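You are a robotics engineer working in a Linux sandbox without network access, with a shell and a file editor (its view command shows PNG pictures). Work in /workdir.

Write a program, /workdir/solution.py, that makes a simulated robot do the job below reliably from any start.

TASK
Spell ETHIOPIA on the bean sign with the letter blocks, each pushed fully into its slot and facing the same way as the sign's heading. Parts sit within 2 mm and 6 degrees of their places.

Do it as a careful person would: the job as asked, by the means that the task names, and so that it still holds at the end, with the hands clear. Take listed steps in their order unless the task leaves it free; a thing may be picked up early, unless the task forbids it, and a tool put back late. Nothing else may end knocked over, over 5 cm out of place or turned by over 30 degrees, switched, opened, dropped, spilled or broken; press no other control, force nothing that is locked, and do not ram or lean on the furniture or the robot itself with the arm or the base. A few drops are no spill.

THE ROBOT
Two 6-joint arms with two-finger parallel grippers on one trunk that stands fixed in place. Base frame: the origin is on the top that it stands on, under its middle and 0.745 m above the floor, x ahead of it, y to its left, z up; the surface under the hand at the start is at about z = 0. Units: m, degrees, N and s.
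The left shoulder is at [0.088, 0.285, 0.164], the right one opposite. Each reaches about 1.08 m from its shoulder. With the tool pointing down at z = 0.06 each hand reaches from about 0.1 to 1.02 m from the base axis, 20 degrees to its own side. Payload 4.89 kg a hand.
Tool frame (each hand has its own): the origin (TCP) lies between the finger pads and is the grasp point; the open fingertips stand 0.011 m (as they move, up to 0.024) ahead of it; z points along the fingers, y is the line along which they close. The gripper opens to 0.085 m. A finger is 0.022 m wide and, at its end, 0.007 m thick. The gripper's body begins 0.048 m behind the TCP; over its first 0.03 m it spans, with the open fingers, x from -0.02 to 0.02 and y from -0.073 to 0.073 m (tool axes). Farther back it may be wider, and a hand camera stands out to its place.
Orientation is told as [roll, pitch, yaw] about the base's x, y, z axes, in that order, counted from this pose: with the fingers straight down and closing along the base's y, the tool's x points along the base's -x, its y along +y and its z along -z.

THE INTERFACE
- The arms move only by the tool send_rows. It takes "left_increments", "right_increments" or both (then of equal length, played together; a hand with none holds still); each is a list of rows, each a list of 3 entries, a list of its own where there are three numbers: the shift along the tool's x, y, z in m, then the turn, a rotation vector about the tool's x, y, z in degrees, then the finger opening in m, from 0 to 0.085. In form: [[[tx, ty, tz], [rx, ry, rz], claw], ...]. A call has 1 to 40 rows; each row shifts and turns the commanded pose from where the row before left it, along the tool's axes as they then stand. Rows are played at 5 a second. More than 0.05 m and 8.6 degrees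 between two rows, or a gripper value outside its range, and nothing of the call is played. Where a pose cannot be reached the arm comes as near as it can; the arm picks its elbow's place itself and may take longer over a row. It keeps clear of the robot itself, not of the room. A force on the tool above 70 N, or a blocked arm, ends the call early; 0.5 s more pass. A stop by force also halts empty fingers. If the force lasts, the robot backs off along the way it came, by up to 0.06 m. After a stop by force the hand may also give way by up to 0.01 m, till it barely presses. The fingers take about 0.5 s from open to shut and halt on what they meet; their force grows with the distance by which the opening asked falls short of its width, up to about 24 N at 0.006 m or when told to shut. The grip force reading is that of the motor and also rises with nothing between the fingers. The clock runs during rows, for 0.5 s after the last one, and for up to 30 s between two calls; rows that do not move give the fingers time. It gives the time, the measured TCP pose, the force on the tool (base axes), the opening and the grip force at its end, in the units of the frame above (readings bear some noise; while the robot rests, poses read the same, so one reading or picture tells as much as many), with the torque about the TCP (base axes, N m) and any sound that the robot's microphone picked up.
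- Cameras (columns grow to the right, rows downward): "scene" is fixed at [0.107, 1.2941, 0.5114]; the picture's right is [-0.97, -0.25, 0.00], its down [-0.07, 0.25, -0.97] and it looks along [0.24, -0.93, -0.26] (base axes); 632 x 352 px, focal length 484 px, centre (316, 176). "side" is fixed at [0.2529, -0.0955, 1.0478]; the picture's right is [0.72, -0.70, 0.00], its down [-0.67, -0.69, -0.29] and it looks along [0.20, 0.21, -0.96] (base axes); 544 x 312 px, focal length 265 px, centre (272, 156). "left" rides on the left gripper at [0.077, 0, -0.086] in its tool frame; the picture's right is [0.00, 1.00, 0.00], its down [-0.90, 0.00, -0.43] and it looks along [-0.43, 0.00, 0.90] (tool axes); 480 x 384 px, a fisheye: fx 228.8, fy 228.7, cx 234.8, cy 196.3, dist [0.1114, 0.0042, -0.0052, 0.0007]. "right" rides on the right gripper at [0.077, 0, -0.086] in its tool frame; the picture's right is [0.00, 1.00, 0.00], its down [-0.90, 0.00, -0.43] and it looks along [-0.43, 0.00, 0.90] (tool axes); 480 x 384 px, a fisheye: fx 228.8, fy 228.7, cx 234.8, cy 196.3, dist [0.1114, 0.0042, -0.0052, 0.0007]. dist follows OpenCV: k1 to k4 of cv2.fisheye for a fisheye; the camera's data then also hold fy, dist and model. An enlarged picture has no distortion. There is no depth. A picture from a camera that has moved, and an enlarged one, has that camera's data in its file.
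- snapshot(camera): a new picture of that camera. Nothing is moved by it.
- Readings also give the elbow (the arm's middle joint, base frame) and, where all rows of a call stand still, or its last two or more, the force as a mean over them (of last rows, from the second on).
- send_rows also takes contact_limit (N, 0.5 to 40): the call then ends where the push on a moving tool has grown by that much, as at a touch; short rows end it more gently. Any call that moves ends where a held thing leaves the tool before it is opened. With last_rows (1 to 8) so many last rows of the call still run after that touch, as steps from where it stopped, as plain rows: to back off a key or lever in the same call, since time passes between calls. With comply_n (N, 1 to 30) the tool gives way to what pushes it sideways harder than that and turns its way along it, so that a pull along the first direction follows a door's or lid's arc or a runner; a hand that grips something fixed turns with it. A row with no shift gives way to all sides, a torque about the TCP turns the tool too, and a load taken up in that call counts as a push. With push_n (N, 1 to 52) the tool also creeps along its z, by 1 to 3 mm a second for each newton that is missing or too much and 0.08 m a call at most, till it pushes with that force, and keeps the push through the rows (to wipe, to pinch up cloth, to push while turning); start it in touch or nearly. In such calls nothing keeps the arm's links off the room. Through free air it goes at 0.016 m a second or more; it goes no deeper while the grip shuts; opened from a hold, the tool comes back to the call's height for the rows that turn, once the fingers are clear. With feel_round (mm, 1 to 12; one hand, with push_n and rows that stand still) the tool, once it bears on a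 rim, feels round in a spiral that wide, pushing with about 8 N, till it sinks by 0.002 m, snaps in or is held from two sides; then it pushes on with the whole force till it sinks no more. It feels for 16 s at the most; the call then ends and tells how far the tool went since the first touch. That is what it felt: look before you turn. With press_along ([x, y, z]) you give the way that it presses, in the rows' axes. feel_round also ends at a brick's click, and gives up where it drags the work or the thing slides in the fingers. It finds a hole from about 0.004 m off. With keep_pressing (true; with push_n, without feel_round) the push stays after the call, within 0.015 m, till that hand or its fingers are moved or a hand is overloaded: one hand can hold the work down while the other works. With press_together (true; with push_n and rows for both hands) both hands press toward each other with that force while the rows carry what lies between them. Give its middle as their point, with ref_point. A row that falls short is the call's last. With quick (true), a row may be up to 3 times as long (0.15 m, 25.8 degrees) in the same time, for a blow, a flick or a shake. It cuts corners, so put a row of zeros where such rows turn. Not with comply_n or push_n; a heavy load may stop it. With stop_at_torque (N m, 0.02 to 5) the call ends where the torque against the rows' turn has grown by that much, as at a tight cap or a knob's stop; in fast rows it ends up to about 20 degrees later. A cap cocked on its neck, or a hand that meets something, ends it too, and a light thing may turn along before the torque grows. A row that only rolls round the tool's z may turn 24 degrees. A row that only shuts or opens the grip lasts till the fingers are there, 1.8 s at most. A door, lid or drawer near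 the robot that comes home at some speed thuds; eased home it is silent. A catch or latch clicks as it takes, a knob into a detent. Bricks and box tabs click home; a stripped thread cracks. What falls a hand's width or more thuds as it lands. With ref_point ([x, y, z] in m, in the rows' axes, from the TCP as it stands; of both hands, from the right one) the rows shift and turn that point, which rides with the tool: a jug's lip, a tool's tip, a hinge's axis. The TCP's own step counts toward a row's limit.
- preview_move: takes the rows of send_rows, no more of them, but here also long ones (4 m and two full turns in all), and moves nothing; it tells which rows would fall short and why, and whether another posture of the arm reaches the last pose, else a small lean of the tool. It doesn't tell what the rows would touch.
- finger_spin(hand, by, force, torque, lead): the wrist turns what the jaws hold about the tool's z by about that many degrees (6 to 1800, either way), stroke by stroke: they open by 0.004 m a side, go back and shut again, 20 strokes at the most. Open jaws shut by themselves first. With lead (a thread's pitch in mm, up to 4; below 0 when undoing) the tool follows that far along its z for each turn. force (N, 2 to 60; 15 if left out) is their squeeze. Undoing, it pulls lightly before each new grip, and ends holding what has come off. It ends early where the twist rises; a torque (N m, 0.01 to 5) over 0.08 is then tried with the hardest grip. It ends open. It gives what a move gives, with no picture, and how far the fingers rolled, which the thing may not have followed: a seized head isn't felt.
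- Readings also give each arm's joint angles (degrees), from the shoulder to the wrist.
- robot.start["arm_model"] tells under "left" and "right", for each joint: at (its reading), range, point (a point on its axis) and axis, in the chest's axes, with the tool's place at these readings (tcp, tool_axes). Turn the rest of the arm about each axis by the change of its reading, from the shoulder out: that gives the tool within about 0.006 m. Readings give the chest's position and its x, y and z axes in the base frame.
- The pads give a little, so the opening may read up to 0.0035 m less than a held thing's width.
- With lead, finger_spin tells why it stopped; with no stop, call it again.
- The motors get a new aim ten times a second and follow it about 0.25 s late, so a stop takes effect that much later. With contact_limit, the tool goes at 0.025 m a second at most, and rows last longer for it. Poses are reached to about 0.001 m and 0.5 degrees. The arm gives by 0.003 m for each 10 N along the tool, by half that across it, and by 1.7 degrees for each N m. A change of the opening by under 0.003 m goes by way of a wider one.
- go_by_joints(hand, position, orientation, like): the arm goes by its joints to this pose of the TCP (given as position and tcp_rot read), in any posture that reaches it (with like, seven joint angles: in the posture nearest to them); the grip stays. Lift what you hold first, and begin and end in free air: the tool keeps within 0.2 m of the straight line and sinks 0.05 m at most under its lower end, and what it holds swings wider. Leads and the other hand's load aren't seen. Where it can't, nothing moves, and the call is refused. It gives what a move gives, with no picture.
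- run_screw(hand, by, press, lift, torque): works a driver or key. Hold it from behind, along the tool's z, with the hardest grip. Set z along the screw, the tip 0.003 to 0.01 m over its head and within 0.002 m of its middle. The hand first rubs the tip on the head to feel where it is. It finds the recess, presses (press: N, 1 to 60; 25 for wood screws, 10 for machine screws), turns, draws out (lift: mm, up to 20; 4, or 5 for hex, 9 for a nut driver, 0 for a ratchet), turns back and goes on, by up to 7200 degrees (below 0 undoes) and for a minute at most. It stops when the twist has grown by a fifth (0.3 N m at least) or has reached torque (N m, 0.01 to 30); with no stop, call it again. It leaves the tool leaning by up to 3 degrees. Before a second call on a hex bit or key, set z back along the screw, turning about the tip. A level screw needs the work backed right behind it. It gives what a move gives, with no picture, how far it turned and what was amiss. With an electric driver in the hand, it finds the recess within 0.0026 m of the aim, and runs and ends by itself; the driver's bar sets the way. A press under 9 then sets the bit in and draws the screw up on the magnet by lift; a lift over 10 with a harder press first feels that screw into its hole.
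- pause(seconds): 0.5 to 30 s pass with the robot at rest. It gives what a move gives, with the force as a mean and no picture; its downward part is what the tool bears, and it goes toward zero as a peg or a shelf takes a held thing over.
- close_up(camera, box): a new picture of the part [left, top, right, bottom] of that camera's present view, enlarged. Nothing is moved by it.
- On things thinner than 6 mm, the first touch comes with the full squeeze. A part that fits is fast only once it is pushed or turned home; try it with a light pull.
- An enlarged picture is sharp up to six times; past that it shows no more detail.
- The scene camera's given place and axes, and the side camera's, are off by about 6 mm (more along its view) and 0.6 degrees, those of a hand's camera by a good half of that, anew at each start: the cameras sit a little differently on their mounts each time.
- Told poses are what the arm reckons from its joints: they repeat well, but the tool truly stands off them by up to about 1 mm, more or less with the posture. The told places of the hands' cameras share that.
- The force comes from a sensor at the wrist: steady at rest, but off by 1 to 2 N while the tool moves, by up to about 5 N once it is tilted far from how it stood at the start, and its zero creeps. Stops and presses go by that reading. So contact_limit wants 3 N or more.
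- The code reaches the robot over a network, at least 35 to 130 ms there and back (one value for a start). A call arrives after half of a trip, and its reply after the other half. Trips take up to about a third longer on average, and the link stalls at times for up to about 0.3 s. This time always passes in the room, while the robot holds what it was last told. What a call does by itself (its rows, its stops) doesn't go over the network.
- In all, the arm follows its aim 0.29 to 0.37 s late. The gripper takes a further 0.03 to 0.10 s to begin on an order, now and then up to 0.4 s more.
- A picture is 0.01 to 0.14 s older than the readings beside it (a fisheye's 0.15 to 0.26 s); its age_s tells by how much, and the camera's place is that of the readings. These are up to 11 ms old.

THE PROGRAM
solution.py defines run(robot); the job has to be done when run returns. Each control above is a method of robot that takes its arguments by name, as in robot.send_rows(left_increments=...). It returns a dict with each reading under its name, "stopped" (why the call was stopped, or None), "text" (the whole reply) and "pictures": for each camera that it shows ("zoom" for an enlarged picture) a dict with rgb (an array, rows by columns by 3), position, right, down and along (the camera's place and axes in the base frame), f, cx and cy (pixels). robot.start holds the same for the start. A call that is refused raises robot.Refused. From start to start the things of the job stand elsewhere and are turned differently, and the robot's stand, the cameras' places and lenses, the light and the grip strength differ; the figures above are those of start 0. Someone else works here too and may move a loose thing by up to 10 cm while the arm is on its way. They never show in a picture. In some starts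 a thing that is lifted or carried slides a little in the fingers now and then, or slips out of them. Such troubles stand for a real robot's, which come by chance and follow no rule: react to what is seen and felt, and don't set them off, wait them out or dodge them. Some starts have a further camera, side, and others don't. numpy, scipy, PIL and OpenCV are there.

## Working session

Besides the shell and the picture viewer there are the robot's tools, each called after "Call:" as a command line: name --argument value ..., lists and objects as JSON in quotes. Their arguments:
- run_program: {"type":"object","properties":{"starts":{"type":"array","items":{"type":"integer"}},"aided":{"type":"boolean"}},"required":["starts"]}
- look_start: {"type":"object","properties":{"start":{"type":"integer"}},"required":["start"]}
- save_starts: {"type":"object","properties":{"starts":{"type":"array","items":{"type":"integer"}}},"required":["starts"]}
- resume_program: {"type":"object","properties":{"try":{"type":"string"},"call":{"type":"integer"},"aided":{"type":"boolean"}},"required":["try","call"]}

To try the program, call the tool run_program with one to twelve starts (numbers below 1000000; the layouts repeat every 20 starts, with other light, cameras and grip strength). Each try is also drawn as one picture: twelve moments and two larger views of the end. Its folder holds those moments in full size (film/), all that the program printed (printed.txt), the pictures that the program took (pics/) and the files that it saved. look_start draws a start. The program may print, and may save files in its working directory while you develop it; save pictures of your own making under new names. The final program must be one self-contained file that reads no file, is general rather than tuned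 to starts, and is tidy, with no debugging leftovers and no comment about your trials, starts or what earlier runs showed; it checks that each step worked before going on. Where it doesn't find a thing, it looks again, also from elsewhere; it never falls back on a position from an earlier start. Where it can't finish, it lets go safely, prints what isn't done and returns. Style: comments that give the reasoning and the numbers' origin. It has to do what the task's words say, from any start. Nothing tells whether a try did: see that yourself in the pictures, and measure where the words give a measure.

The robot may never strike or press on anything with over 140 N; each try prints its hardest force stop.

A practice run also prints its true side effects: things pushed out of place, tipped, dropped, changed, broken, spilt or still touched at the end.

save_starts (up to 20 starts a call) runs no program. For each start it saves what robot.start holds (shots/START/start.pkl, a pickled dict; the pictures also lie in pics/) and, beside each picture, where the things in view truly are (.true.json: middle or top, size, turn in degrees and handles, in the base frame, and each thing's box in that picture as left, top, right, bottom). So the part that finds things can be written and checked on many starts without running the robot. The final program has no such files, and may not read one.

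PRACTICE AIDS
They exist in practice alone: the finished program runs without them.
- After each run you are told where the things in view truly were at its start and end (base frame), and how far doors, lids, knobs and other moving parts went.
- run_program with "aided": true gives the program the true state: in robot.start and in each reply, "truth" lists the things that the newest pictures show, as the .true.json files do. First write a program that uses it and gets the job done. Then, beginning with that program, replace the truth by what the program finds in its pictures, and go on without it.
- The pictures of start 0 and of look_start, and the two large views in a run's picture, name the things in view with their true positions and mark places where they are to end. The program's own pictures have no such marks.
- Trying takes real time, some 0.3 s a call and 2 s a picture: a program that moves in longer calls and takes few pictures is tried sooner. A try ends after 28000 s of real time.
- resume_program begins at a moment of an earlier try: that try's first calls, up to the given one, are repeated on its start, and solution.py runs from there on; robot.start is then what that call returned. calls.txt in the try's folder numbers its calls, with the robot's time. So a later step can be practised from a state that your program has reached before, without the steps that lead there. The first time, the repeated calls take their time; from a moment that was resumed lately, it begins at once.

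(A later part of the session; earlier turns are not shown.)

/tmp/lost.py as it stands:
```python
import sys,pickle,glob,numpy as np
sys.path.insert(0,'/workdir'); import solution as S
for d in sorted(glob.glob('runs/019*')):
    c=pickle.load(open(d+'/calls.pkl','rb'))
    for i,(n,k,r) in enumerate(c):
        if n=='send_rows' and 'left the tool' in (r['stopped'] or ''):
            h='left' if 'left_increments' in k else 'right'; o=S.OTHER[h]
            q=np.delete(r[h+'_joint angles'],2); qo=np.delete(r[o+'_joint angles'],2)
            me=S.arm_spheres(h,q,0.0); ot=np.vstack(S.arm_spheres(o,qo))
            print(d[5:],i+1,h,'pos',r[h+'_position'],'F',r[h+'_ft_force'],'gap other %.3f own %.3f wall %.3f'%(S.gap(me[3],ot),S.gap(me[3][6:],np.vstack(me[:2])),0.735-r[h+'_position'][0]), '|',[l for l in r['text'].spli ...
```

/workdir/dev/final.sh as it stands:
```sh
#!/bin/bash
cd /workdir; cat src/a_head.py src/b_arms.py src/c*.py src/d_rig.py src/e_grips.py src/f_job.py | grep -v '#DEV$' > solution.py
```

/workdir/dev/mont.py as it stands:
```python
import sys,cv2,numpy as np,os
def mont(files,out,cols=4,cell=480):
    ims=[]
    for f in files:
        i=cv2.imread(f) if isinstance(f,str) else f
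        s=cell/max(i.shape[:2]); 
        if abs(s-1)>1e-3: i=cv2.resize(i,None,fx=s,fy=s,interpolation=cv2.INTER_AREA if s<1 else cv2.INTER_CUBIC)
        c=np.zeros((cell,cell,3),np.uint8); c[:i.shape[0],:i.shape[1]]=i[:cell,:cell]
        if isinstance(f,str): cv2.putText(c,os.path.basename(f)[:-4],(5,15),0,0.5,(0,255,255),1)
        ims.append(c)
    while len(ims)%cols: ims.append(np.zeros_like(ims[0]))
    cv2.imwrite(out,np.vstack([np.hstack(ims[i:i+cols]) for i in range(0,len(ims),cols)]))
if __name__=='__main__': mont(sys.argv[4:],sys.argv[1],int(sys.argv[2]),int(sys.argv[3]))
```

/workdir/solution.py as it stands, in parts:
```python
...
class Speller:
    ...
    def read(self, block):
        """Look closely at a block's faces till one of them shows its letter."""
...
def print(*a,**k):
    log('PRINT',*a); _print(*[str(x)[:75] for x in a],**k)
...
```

```bash
cd /workdir; dev/final.sh; md5sum solution.py; python3 dev/t_loss.py 'runs/020*' | fold -w 220; sed -i 's/runs\/019\*/runs\/020*/' /tmp/lost.py; python3 /tmp/lost.py; grep -E "PLAN|PRINT" runs/020_start117/dev.txt runs/020_start119/dev.txt | cut -c10-130
```

```text
9e3cc7c3dd986c8f81f4d280be9250e5  solution.py
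020_start117 #127 left LOST 4.5s after grip, w16 F41 loc[-0. -0. 37.] pos[0.3  0.06 0.19] rows 18 in row 11  nth hold 2 r #264 left LOST 9.1s after grip, w16 F42 loc[-0. -0. 35.] pos[0.34 0.04 0.22] rows 26 in row 10  nt
h hold 9 r #311 left LOST 10.4s after grip, w16 F42 loc[ 0. -0. 36.] pos[0.22 0.17 0.19] rows 16 in row 16  nth hold 11
020_start119 l #210 left LOST 5.0s after grip, w36 F26 loc[-8.  0. 16.] pos[0.5  0.01 0.2 ] rows 17 in row 11  nth hold 6 #246 right LOST 2.2s after grip, w16 F27 loc[-7.  0. 24.] pos[ 0.5 -0.   0.2] rows 7  nth hold 7 #
345 left LOST 4.3s after grip, w36 F27 loc[-7.  0. 18.] pos[0.51 0.27 0.2 ] rows 19 in row 8 ( nth hold 12
{('left', 0.02): 17, ('right', 0.02): 10, ('left', 0.04): 4, ('right', 0.04): 2} {('left', 0.02): 316, ('right', 0.02): 177, ('left', 0.04): 51, ('right', 0.04): 40}
020_start117 127 left pos [0.2997, 0.0648, 0.1945] F [-0.7, -0.2, 0.4] gap other 0.228 own 0.115 wall 0.435 | ['heard: thud']
020_start117 264 left pos [0.3354, 0.0447, 0.2154] F [-0.9, 0.2, -0.2] gap other 0.328 own 0.180 wall 0.400 | ['heard: thud']
020_start117 311 left pos [0.2191, 0.1742, 0.1948] F [-0.3, -0.7, 0.3] gap other 0.317 own 0.086 wall 0.516 | ['heard: thud']
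020_start119 210 left pos [0.5007, 0.0146, 0.2028] F [1.1, -1.4, 1.1] gap other 0.375 own 0.135 wall 0.234 | ['heard: thud']
020_start119 345 left pos [0.5058, 0.2695, 0.2004] F [0.6, -1.2, 0.5] gap other 0.520 own 0.130 wall 0.229 | ['heard: thud']
start117/dev.txt:  99.9 #38 PRINT Looking again: forced nudge
start117/dev.txt: 192.2 #72 PRINT Looking again: forced nudge
start117/dev.txt: 239.8 #102 PLAN P left 0.00 0 0.0160 0.0300 0.00
start117/dev.txt: 304.6 #120 PLAN I left 0.00 0 0.0160 0.0300 0.00
start117/dev.txt: 318.0 #127 PRINT Looking again: stopped in row 11 (left hand): the held thing left the tool; the comman
start117/dev.txt: 364.8 #157 PLAN A right 0.00 0 0.0160 0.0300 0.00
start117/dev.txt: 416.1 #174 PLAN I right 0.0000 0 0.0160 0.0300 0.0000
start117/dev.txt: 442.6 #192 PLAN T right 1.27 0 0.0360 0.05 0.00
start117/dev.txt: 472.8 #210 PLAN I right 0.00 0 0.0160 0.0300 0.00
start117/dev.txt: 502.6 #228 PLAN O right 1.48 0 0.0160 0.0260 0.00
start117/dev.txt: 526.3 #246 PLAN H right 3.00 3 0.0160 0.0300 0.00
start117/dev.txt: 559.9 #264 PRINT Looking again: stopped in row 10 (left hand): the held thing left the tool; the comman
start117/dev.txt: 605.0 #294 PLAN E right 4.22 3 0.0360 0.05 0.00
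start117/dev.txt: 668.9 #311 PRINT Looking again: stopped in row 16 (left hand): the held thing left the tool; the comman
start119/dev.txt:  99.9 #38 PRINT Looking again: forced nudge
start119/dev.txt: 190.6 #72 PRINT Looking again: forced nudge
start119/dev.txt: 241.0 #102 PLAN O left 0.00 0 0.0160 0.0300 0.00
start119/dev.txt: 294.1 #119 PLAN H left 0.00 0 0.0160 0.0300 0.00
start119/dev.txt: 328.1 #137 PLAN I left 0.0000 0 0.0160 0.0300 0.0000
start119/dev.txt: 355.3 #155 PLAN A left 0.0000 0 0.0160 0.0300 0.0000
start119/dev.txt: 398.4 #184 PLAN P left 0.0276 0 0.0160 0.0300 0.83
start119/dev.txt: 429.9 #202 PLAN None left 6.22 3 0.0360 0.05 0.00
start119/dev.txt: 445.4 #210 PRINT Looking again: stopped in row 11 (left hand): the held thing left the tool; the comman
start119/dev.txt: 494.7 #240 PLAN I right 3.00 3 0.0160 0.0300 0.00
start119/dev.txt: 531.8 #246 PRINT Looking again: the right fingers are 0 mm apart, not 16
start119/dev.txt: 579.0 #276 PLAN I left 3.00 3 0.0160 0.0300 0.0000
start119/dev.txt: 650.5 #303 PLAN None left 6.52 3 0.0360 0.05 0.00
start119/dev.txt: 709.5 #336 PLAN None left 6.52 3 0.0360 0.05 0.00
start119/dev.txt: 729.5 #345 PRINT Looking again: stopped in row 8 (left hand): the held thing left the tool; the command
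```

```bash
cd /workdir; md5sum solution.py; cmp solution.py /tmp/final_v2.py && echo same
```

```text
9e3cc7c3dd986c8f81f4d280be9250e5  solution.py
same
```

Call:
run_program --starts '[130,131,132,133,134,135,136,137,138,139]'

```text
start 130: the program ran to its end; ended at 356 s after 206 calls; force stops 0; side effects: none; picture: runs/021_start130/film.png
truly, at the start (base frame, m): letter e block middle [0.369, -0.002, 0.041], turned -64.0 degrees; letter t block middle [0.503, -0.193, 0.029], turned 125.0 degrees; letter h block middle [0.487, 0.192, 0.029], turned -98.0 degrees; letter i block middle [0.343, 0.31, 0.041], turned 176.0 degrees; letter o block middle [0.472, -0.017, 0.029], turned -41.0 degrees; letter p block middle [0.458, 0.356, 0.029], turned -156.0 degrees; letter i block middle [0.474, -0.124, 0.029], turned -108.0 degrees; letter a block middle [0.312, 0.256, 0.041], turned -34.0 degrees; letter k block middle [0.405, 0.186, 0.045], turned -90.0 degrees; letter l block middle [0.405, -0.228, 0.045], turned -90.0 degrees; letter c block middle [0.405, -0.136, 0.045], turned -90.0 degrees; letter n block middle [0.405, 0.048, 0.045], turned -90.0 degrees; green parts board middle [0.335, 0.025, 0.014], turned -90.0 degrees
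truly, at the end (base frame, m): letter e block middle [0.275, 0.176, 0.074], turned -90.0 degrees; letter t block middle [0.275, 0.133, 0.074], turned -90.0 degrees; letter h block middle [0.276, 0.089, 0.074], turned -90.0 degrees; letter i block middle [0.275, -0.082, 0.074], turned -90.0 degrees; letter o block middle [0.275, 0.003, 0.074], turned -90.0 degrees; letter p block middle [0.275, -0.039, 0.074], turned -90.0 degrees; letter i block middle [0.275, 0.047, 0.074], turned -90.0 degrees; letter a block middle [0.276, -0.126, 0.074], turned -90.0 degrees
ETHIOPIA is spelt and has been read back from the sign.

start 131: the program ran to its end; ended at 374 s after 225 calls; force stops 0; side effects: none; picture: runs/021_start131/film.png
truly, at the start (base frame, m): letter e block middle [0.502, 0.212, 0.029], turned -99.0 degrees; letter t block middle [0.477, -0.069, 0.029], turned -168.0 degrees; letter h block middle [0.337, -0.108, 0.041], turned 85.0 degrees; letter i block middle [0.496, -0.166, 0.008], turned 53.0 degrees; letter o block middle [0.482, 0.093, 0.029], turned -70.0 degrees; letter p block middle [0.366, 0.348, 0.029], turned -112.0 degrees; letter i block middle [0.471, -0.216, 0.029], turned -88.0 degrees; letter a block middle [0.429, 0.35, 0.029], turned -133.0 degrees; letter k block middle [0.405, 0.186, 0.045], turned -90.0 degrees; letter n block middle [0.405, 0.048, 0.045], turned -90.0 degrees; letter l block middle [0.405, -0.228, 0.045], turned -90.0 degrees; letter c block middle [0.405, -0.136, 0.045], turned -90.0 degrees; green parts board middle [0.335, 0.025, 0.014], turned -90.0 degrees; bean sign middle [0.275, 0.025, 0.035], turned -90.0 degrees
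truly, at the end (base frame, m): letter e block middle [0.275, 0.175, 0.074], turned -90.0 degrees; letter t block middle [0.275, 0.132, 0.074], turned -90.0 degrees; letter h block middle [0.275, 0.089, 0.074], turned -90.0 degrees; letter i block middle [0.275, -0.083, 0.074], turned -90.0 degrees; letter o block middle [0.275, 0.003, 0.074], turned -90.0 degrees; letter p block middle [0.275, -0.04, 0.074], turned -90.0 degrees; letter i block middle [0.275, 0.046, 0.074], turned -90.0 degrees; letter a block middle [0.275, -0.126, 0.074], turned -90.0 degrees
ETHIOPIA is spelt and has been read back from the sign.

start 132: the program ran to its end; ended at 482 s after 250 calls; force stops 0; side effects: none; picture: runs/021_start132/film.png
truly, at the start (base frame, m): letter e block middle [0.43, -0.113, 0.029], turned -149.0 degrees; letter t block middle [0.45, 0.135, 0.029], turned 158.0 degrees; letter h block middle [0.312, 0.074, 0.041], turned 75.0 degrees; letter i block middle [0.441, 0.314, 0.029], turned -128.0 degrees; letter o block middle [0.428, 0.077, 0.029], turned 70.0 degrees; letter p block middle [0.328, 0.406, 0.041], turned 71.0 degrees; letter i block middle [0.469, 0.052, 0.008], turned -79.0 degrees; letter a block middle [0.276, 0.389, 0.041], turned 38.0 degrees; letter l block middle [0.355, -0.128, 0.045], turned -90.0 degrees; letter k block middle [0.355, 0.286, 0.045], turned -90.0 degrees; letter c block middle [0.355, -0.036, 0.045], turned -90.0 degrees; letter n block middle [0.355, 0.148, 0.045], turned -90.0 degrees
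truly, at the end (base frame, m): letter e block middle [0.225, 0.275, 0.074], turned -90.0 degrees; letter t block middle [0.225, 0.232, 0.074], turned -90.0 degrees; letter h block middle [0.225, 0.189, 0.074], turned -90.0 degrees; letter i block middle [0.225, 0.146, 0.074], turned -90.0 degrees; letter o block middle [0.225, 0.103, 0.074], turned -90.0 degrees; letter p block middle [0.225, 0.06, 0.074], turned -90.0 degrees; letter i block middle [0.225, 0.017, 0.074], turned -90.0 degrees; letter a block middle [0.225, -0.026, 0.074], turned -90.0 degrees
Looking again: stopped in row 7 (left hand): the held thing left the tool; the commanded pose is now the measured one
ETHIOPIA is spelt and has been read back from the sign.

start 133: the program ran to its end; ended at 415 s after 234 calls; force stops 0; side effects: none; picture: runs/021_start133/film.png
truly, at the start (base frame, m): letter e block middle [0.355, 0.111, 0.041], turned 29.0 degrees; letter t block middle [0.308, 0.202, 0.041], turned 17.0 degrees; letter h block middle [0.517, 0.099, 0.018], turned -135.0 degrees; letter i block middle [0.35, -0.157, 0.041], turned 63.0 degrees; letter o block middle [0.49, 0.127, 0.029], turned 161.0 degrees; letter p block middle [0.463, 0.311, 0.008], turned 177.0 degrees; letter i block middle [0.48, 0.013, 0.029], turned 56.0 degrees; letter a block middle [0.338, 0.05, 0.041], turned 115.0 degrees; letter c block middle [0.405, -0.186, 0.045], turned -90.0 degrees; letter l block middle [0.405, -0.278, 0.045], turned -90.0 degrees; letter n block middle [0.405, -0.002, 0.045], turned -90.0 degrees; letter k block middle [0.405, 0.136, 0.045], turned -90.0 degrees; green parts board middle [0.335, -0.025, 0.014], turned -90.0 degrees; bean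 sign middle [0.275, -0.025, 0.035], turned -90.0 degrees
truly, at the end (base frame, m): letter e block middle [0.276, 0.125, 0.074], turned -90.0 degrees; letter t block middle [0.275, 0.082, 0.074], turned -90.0 degrees; letter h block middle [0.275, 0.04, 0.074], turned -90.0 degrees; letter i block middle [0.275, -0.004, 0.074], turned -90.0 degrees; letter o block middle [0.275, -0.046, 0.074], turned -90.0 degrees; letter p block middle [0.275, -0.09, 0.074], turned -90.0 degrees; letter i block middle [0.275, -0.132, 0.074], turned -90.0 degrees; letter a block middle [0.275, -0.175, 0.074], turned -90.0 degrees
ETHIOPIA is spelt and has been read back from the sign.

start 134: the program ran to its end; ended at 680 s after 364 calls; force stops 0; side effects: none; picture: runs/021_start134/film.png
truly, at the start (base frame, m): letter e block middle [0.476, 0.215, 0.029], turned 146.0 degrees; letter t block middle [0.492, 0.094, 0.029], turned 133.0 degrees; letter h block middle [0.499, 0.361, 0.008], turned 103.0 degrees; letter i block middle [0.45, -0.044, 0.041], turned -30.0 degrees; letter o block middle [0.442, -0.252, 0.008], turned -7.0 degrees; letter p block middle [0.341, 0.301, 0.041], turned -39.0 degrees; letter i block middle [0.337, -0.195, 0.041], turned 12.0 degrees; letter a block middle [0.449, 0.28, 0.041], turned -19.0 degrees; letter l block middle [0.405, -0.178, 0.045], turned -90.0 degrees; letter c block middle [0.405, -0.086, 0.045], turned -90.0 degrees; letter k block middle [0.405, 0.236, 0.045], turned -90.0 degrees; letter n block middle [0.405, 0.098, 0.045], turned -90.0 degrees
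truly, at the end (base frame, m): letter e block middle [0.275, 0.225, 0.074], turned -90.0 degrees; letter t block middle [0.275, 0.182, 0.074], turned -90.0 degrees; letter h block middle [0.275, 0.139, 0.074], turned -90.0 degrees; letter i block middle [0.275, -0.034, 0.074], turned -90.0 degrees; letter o block middle [0.275, 0.052, 0.074], turned -90.0 degrees; letter p block middle [0.275, 0.009, 0.074], turned -90.0 degrees; letter i block middle [0.275, 0.095, 0.074], turned -90.0 degrees; letter a block middle [0.275, -0.077, 0.074], turned -90.0 degrees
Looking again: the left fingers are 0 mm apart, not 36
Looking again: slot 7 does not show its I as it should
ETHIOPIA is spelt and has been read back from the sign.

start 135: the program ran to its end; ended at 371 s after 215 calls; force stops 0; side effects: none; picture: runs/021_start135/film.png
truly, at the start (base frame, m): letter e block middle [0.455, -0.291, 0.041], turned 93.0 degrees; letter t block middle [0.447, -0.234, 0.041], turned 158.0 degrees; letter h block middle [0.496, -0.207, 0.029], turned -127.0 degrees; letter i block middle [0.439, -0.019, 0.041], turned 90.0 degrees; letter o block middle [0.479, 0.076, 0.029], turned 153.0 degrees; letter p block middle [0.345, 0.055, 0.041], turned 46.0 degrees; letter i block middle [0.36, -0.187, 0.041], turned -131.0 degrees; letter a block middle [0.437, 0.307, 0.029], turned -23.0 degrees; letter l block middle [0.405, -0.278, 0.045], turned -90.0 degrees; letter k block middle [0.405, 0.136, 0.045], turned -90.0 degrees; letter n block middle [0.405, -0.002, 0.045], turned -90.0 degrees; letter c block middle [0.405, -0.186, 0.045], turned -90.0 degrees; green parts board middle [0.335, -0.025, 0.014], turned -90.0 degrees; bean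 sign middle [0.275, -0.025, 0.035], turned -90.0 degrees
truly, at the end (base frame, m): letter e block middle [0.275, 0.125, 0.074], turned -90.0 degrees; letter t block middle [0.275, 0.082, 0.074], turned -90.0 degrees; letter h block middle [0.275, 0.039, 0.074], turned -90.0 degrees; letter i block middle [0.275, -0.133, 0.074], turned -90.0 degrees; letter o block middle [0.275, -0.047, 0.074], turned -90.0 degrees; letter p block middle [0.275, -0.09, 0.074], turned -90.0 degrees; letter i block middle [0.275, -0.004, 0.074], turned -90.0 degrees; letter a block middle [0.275, -0.176, 0.074], turned -90.0 degrees
ETHIOPIA is spelt and has been read back from the sign.

start 136: the program ran to its end; ended at 529 s after 277 calls; force stops 0; side effects: none; picture: runs/021_start136/film.png
truly, at the start (base frame, m): letter e block middle [0.343, 0.475, 0.008], turned 21.0 degrees; letter t block middle [0.444, 0.282, 0.029], turned 95.0 degrees; letter h block middle [0.433, 0.412, 0.029], turned -46.0 degrees; letter i block middle [0.407, 0.223, 0.041], turned 132.0 degrees; letter o block middle [0.469, -0.037, 0.018], turned 172.0 degrees; letter p block middle [0.279, 0.387, 0.041], turned 61.0 degrees; letter i block middle [0.291, -0.129, 0.041], turned 57.0 degrees; letter a block middle [0.444, 0.343, 0.029], turned 130.0 degrees; letter c block middle [0.355, -0.036, 0.045], turned -90.0 degrees; letter n block middle [0.355, 0.148, 0.045], turned -90.0 degrees; letter l block middle [0.355, -0.128, 0.045], turned -90.0 degrees; green parts board middle [0.285, 0.125, 0.014], turned -90.0 degrees; bean sign middle [0.225, 0.125, 0.035], turned -90.0 degrees; letter k block middle [0.355, 0.286, 0.045], turned -90.0 degrees
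truly, at the end (base frame, m): letter e block middle [0.225, 0.276, 0.074], turned -90.0 degrees; letter t block middle [0.226, 0.232, 0.074], turned -90.0 degrees; letter h block middle [0.225, 0.189, 0.074], turned -90.0 degrees; letter i block middle [0.226, 0.146, 0.074], turned -90.0 degrees; letter o block middle [0.225, 0.104, 0.074], turned -90.0 degrees; letter p block middle [0.225, 0.061, 0.074], turned -90.0 degrees; letter i block middle [0.225, 0.017, 0.074], turned -90.0 degrees; letter a block middle [0.225, -0.026, 0.074], turned -90.0 degrees
Looking again: stopped in row 13 (left hand): the held thing left the tool; the commanded pose is now the measured one
ETHIOPIA is spelt and has been read back from the sign.

start 137: the program ran to its end; ended at 500 s after 266 calls; force stops 0; side effects: none; picture: runs/021_start137/film.png
truly, at the start (base frame, m): letter e block middle [0.399, -0.185, 0.008], turned -97.0 degrees; letter t block middle [0.26, -0.046, 0.041], turned 16.0 degrees; letter h block middle [0.406, -0.087, 0.018], turned -35.0 degrees; letter i block middle [0.4, 0.087, 0.029], turned 30.0 degrees; letter o block middle [0.259, -0.202, 0.041], turned -117.0 degrees; letter p block middle [0.385, 0.139, 0.029], turned 65.0 degrees; letter i block middle [0.266, -0.005, 0.041], turned 169.0 degrees; letter a block middle [0.226, 0.277, 0.041], turned -3.0 degrees; letter l block middle [0.305, -0.228, 0.045], turned -90.0 degrees; letter n block middle [0.305, 0.048, 0.045], turned -90.0 degrees; letter k block middle [0.305, 0.186, 0.045], turned -90.0 degrees; letter c block middle [0.305, -0.136, 0.045], turned -90.0 degrees; green parts board middle [0.235, 0.025, 0.014], turned -90.0 degrees
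truly, at the end (base frame, m): letter e block middle [0.175, 0.176, 0.074], turned -90.0 degrees; letter t block middle [0.175, 0.133, 0.074], turned -90.0 degrees; letter h block middle [0.175, 0.089, 0.074], turned -90.0 degrees; letter i block middle [0.175, 0.046, 0.074], turned -90.0 degrees; letter o block middle [0.175, 0.004, 0.074], turned -90.0 degrees; letter p block middle [0.175, -0.039, 0.074], turned -90.0 degrees; letter i block middle [0.175, -0.082, 0.074], turned -90.0 degrees; letter a block middle [0.175, -0.125, 0.074], turned -90.0 degrees
Looking again: stopped in row 2 (left hand): the held thing left the tool; the commanded pose is now the measured one
ETHIOPIA is spelt and has been read back from the sign.

start 138: the program ran to its end; ended at 348 s after 207 calls; force stops 0; side effects: none; picture: runs/021_start138/film.png
truly, at the start (base frame, m): letter e block middle [0.282, 0.354, 0.041], turned 77.0 degrees; letter t block middle [0.291, -0.14, 0.041], turned -162.0 degrees; letter h block middle [0.408, 0.073, 0.041], turned -47.0 degrees; letter i block middle [0.308, 0.303, 0.041], turned 140.0 degrees; letter o block middle [0.31, 0.177, 0.041], turned 64.0 degrees; letter p block middle [0.389, 0.3, 0.041], turned 100.0 degrees; letter i block middle [0.308, -0.07, 0.041], turned -83.0 degrees; letter a block middle [0.441, 0.281, 0.029], turned 115.0 degrees; letter c block middle [0.355, -0.086, 0.045], turned -90.0 degrees; letter k block middle [0.355, 0.236, 0.045], turned -90.0 degrees; letter l block middle [0.355, -0.178, 0.045], turned -90.0 degrees; letter n block middle [0.355, 0.098, 0.045], turned -90.0 degrees; green parts board middle [0.285, 0.075, 0.014], turned -90.0 degrees; bean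 sign middle [0.225, 0.075, 0.035], turned -90.0 degrees
truly, at the end (base frame, m): letter e block middle [0.225, 0.226, 0.074], turned -90.0 degrees; letter t block middle [0.225, 0.182, 0.074], turned -90.0 degrees; letter h block middle [0.225, 0.139, 0.074], turned -90.0 degrees; letter i block middle [0.225, 0.096, 0.074], turned -90.0 degrees; letter o block middle [0.225, 0.053, 0.074], turned -90.0 degrees; letter p block middle [0.225, 0.01, 0.074], turned -91.0 degrees; letter i block middle [0.225, -0.033, 0.074], turned -90.0 degrees; letter a block middle [0.225, -0.076, 0.074], turned -90.0 degrees
ETHIOPIA is spelt and has been read back from the sign.

start 139: the program ran to its end; ended at 439 s after 256 calls; force stops 0; side effects: none; picture: runs/021_start139/film.png
truly, at the start (base frame, m): letter e block middle [0.525, 0.306, 0.008], turned 68.0 degrees; letter t block middle [0.517, 0.405, 0.008], turned 127.0 degrees; letter h block middle [0.408, 0.451, 0.029], turned 118.0 degrees; letter i block middle [0.473, 0.109, 0.029], turned -168.0 degrees; letter o block middle [0.454, 0.266, 0.041], turned -162.0 degrees; letter p block middle [0.346, 0.302, 0.041], turned 63.0 degrees; letter i block middle [0.509, -0.043, 0.008], turned 83.0 degrees; letter a block middle [0.474, 0.449, 0.029], turned -85.0 degrees; letter c block middle [0.405, -0.036, 0.045], turned -90.0 degrees; letter n block middle [0.405, 0.148, 0.045], turned -90.0 degrees; bean sign middle [0.275, 0.125, 0.035], turned -90.0 degrees; letter l block middle [0.405, -0.128, 0.045], turned -90.0 degrees; green parts board middle [0.335, 0.125, 0.014], turned -90.0 degrees; letter k block middle [0.405, 0.286, 0.045], turned -90.0 degrees
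truly, at the end (base frame, m): letter e block middle [0.275, 0.276, 0.074], turned -90.0 degrees; letter t block middle [0.276, 0.232, 0.074], turned -90.0 degrees; letter h block middle [0.275, 0.19, 0.074], turned -90.0 degrees; letter i block middle [0.275, 0.146, 0.074], turned -90.0 degrees; letter o block middle [0.275, 0.103, 0.074], turned -90.0 degrees; letter p block middle [0.275, 0.06, 0.074], turned -90.0 degrees; letter i block middle [0.275, 0.018, 0.074], turned -90.0 degrees; letter a block middle [0.275, -0.026, 0.074], turned -90.0 degrees
ETHIOPIA is spelt and has been read back from the sign.
```

```bash
cd /workdir/runs/021_start134; ls pics | grep png | sed 's/.png//' | awk -F_ '$1>150' | tr '\n' ' '; echo; awk '$1>215' calls.txt | awk '{printf "%s:%s:%s ", $1,$2,substr($4,1,2)}' | cut -c1-2200
```

```text
152_zoom 153_zoom 162_zoom 166_zoom 172_zoom 173_zoom 183_zoom 186_zoom 194_left 196_left 199_left 201_left 203_left 205_left 207_left 211_right 213_right 215_right 217_right 219_right 221_right 223_right 227_zoom 233_zoom 235_zoom 236_zoom 240_zoom 248_zoom 249_zoom 258_zoom 262_zoom 269_zoom 271_zoom 272_zoom 274_zoom 283_zoom 284_zoom 296_zoom 297_zoom 309_zoom 310_zoom 319_zoom 322_zoom 325_zoom 328_zoom 331_zoom 334_zoom 338_zoom 341_zoom 344_zoom 347_zoom 349_right 351_right 353_right 355_right 357_right 360_right 362_right 365_left 367_left 369_left 371_left 373_left 375_left 377_left 380_zoom 383_zoom 386_zoom 389_zoom 392_zoom 395_zoom 398_zoom 401_zoom 404_zoom 
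216:425.1:se 217:428.3:se 218:429.4:se 219:431.4:se 220:433.0:se 221:434.5:se 222:436.1:se 223:436.2:cl 224:437.4:se 225:441.1:se 226:445.4:se 227:445.4:cl 228:446.5:se 229:448.6:se 230:450.3:se 231:452.4:se 232:456.3:se 233:456.4:cl 234:460.8:se 235:460.9:cl 236:461.1:cl 237:463.0:se 238:463.1:cl 239:464.7:se 240:466.8:se 241:468.0:se 242:469.1:se 243:470.8:se 244:474.7:se 245:479.0:se 246:479.0:cl 247:479.2:cl 248:480.5:se 249:483.8:se 250:484.8:se 251:486.3:se 252:488.0:se 253:505.5:se 254:507.2:se 255:508.6:se 256:509.7:se 257:511.0:se 258:511.1:cl 259:511.2:cl 260:512.5:se 261:515.8:se 262:516.9:se 263:518.4:se 264:520.0:se 265:527.7:se 266:529.4:se 267:530.9:se 268:532.0:se 269:533.3:se 270:533.4:cl 271:533.5:cl 272:534.8:se 273:537.7:se 274:538.8:se 275:540.8:se 276:542.5:se 277:544.2:se 278:545.7:se 279:547.1:se 280:547.2:cl 281:548.4:se 282:550.2:se 283:550.3:cl 284:551.6:se 285:552.9:se 286:553.0:cl 287:554.3:se 288:555.6:se 289:555.7:cl 290:557.0:se 291:558.3:se 292:558.3:cl 293:559.7:se 294:560.9:se 295:561.0:cl 296:562.4:se 297:566.5:se 298:566.5:cl 299:567.9:se 300:569.1:se 301:569.2:cl 302:570.5:se 303:572.0:se 304:572.1:cl 305:573.2:se 306:574.7:se 307:574.8:cl 308:579.7:se 309:579.8:sn 310:583.3:se 311:583.3:sn 312:585.4:se 313:585.5:sn 314:589.0:se 315:589.1:sn 316:591.8:se 317:591.9:sn 318:593.9:se 319:594.0:sn 320:596.9:se 321:597.0:sn 322:600.5:se 323:604.1:se 324:604.1:sn 325:607.6:se 326:607.7:sn 327:609.8:se 328:609.9:sn 329:613.4:se 330:613.5:sn 331:616.1:se 332:616.2:sn 333:618.3:se 334:618.4:sn 335:621.3:se 336:621.3:sn 337:651.3:se 338:651.4:cl 339:652.7:se 340:655.2:se 341:655.2:cl 342:656.5:se 343:657.8:se 344:657.9:cl 345:659.2:se 346:660.5:se 347:660.6:cl 348:661.9:se 349:663.2:se 350:663.3:cl 351:664.6:se 352:665.9:se 353:665.9:cl 354:667.3:se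 355:668.5:se 356:668.6:cl 357:669.9:se 358:671.2:se 359:671.3:cl 360:672.6:se 361:673.9:se 362:673.9:cl 363:675.3:se 364:679.5:se 
```

View /workdir/runs/021_start134/film.png

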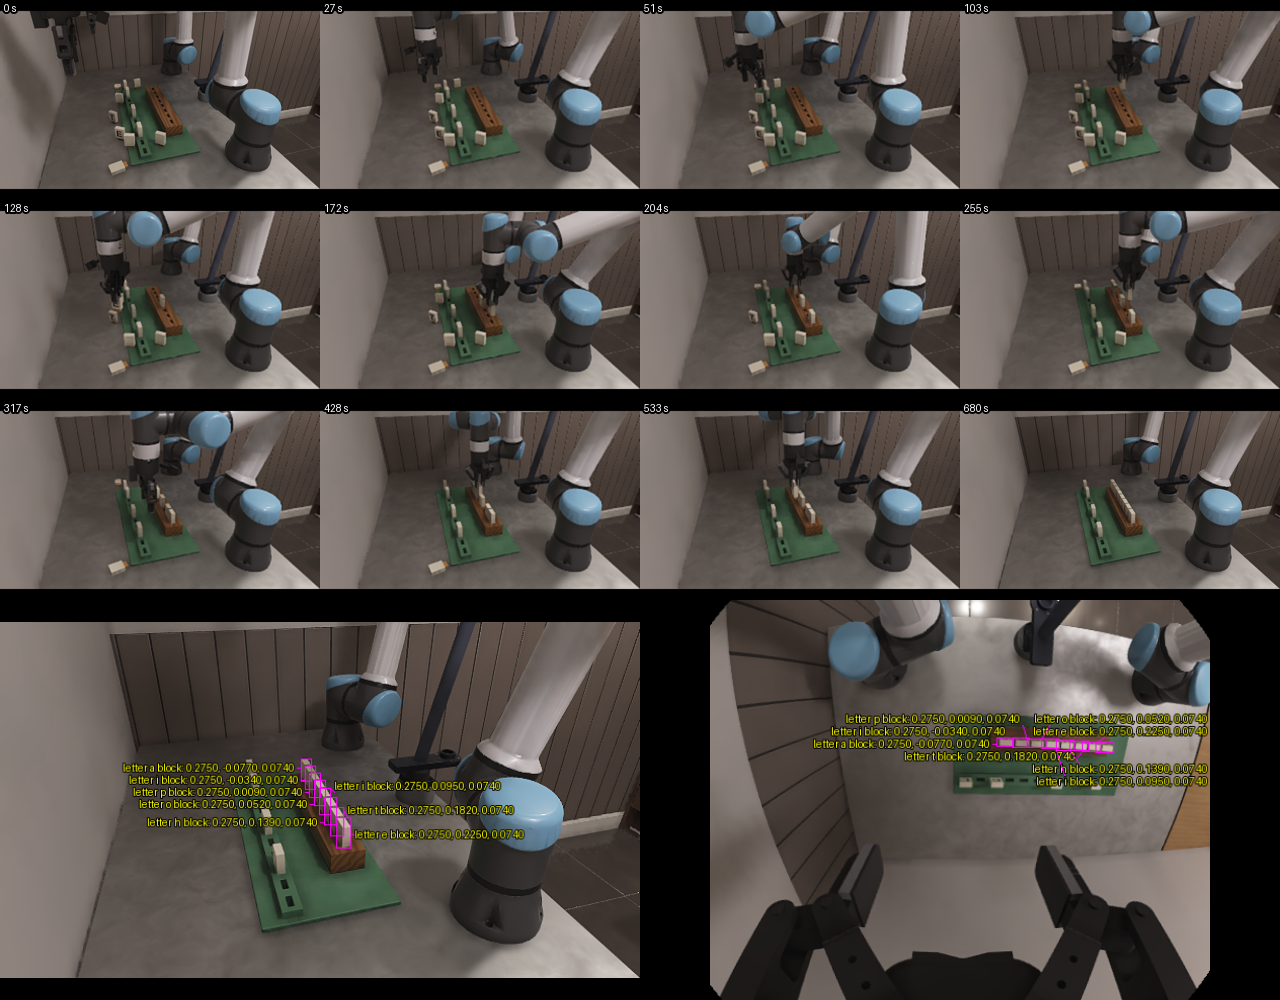

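```bash
cd /workdir/runs/021_start134/pics; python3 /workdir/dev/mont.py /tmp/m.png 5 320 262_zoom.png 269_zoom.png 274_zoom.png 283_zoom.png 284_zoom.png 296_zoom.png 297_zoom.png 309_zoom.png 310_zoom.png 319_zoom.png 338_zoom.png 341_zoom.png 344_zoom.png 347_zoom.png 401_zoom.png
```

```text
(no output)
```

View /tmp/m.png

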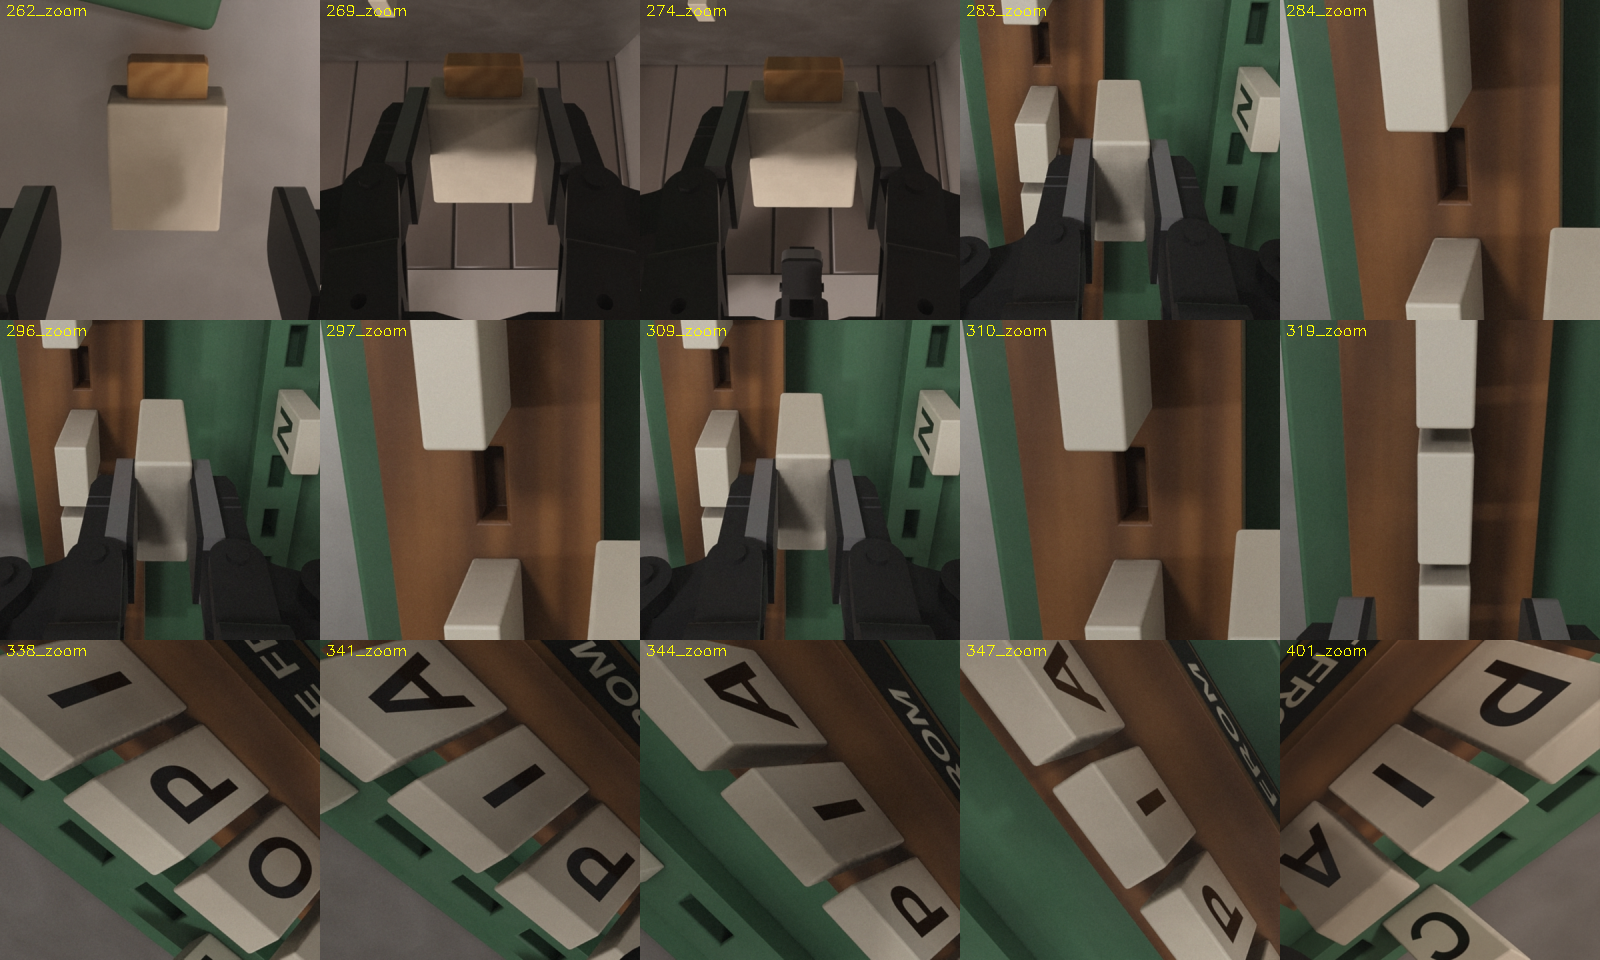

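```bash
cd /workdir && md5sum solution.py /tmp/final_v2.py && wc -l solution.py && python3 -c "import ast;ast.parse(open('solution.py').read());print('parses')" && grep -nE "open\(|pickle|np\.load|imread|imwrite|\.save\(|truth|TODO|DEBUG" solution.py | head
```

```text
9e3cc7c3dd986c8f81f4d280be9250e5  solution.py
9e3cc7c3dd986c8f81f4d280be9250e5  /tmp/final_v2.py
1764 solution.py
parses
```

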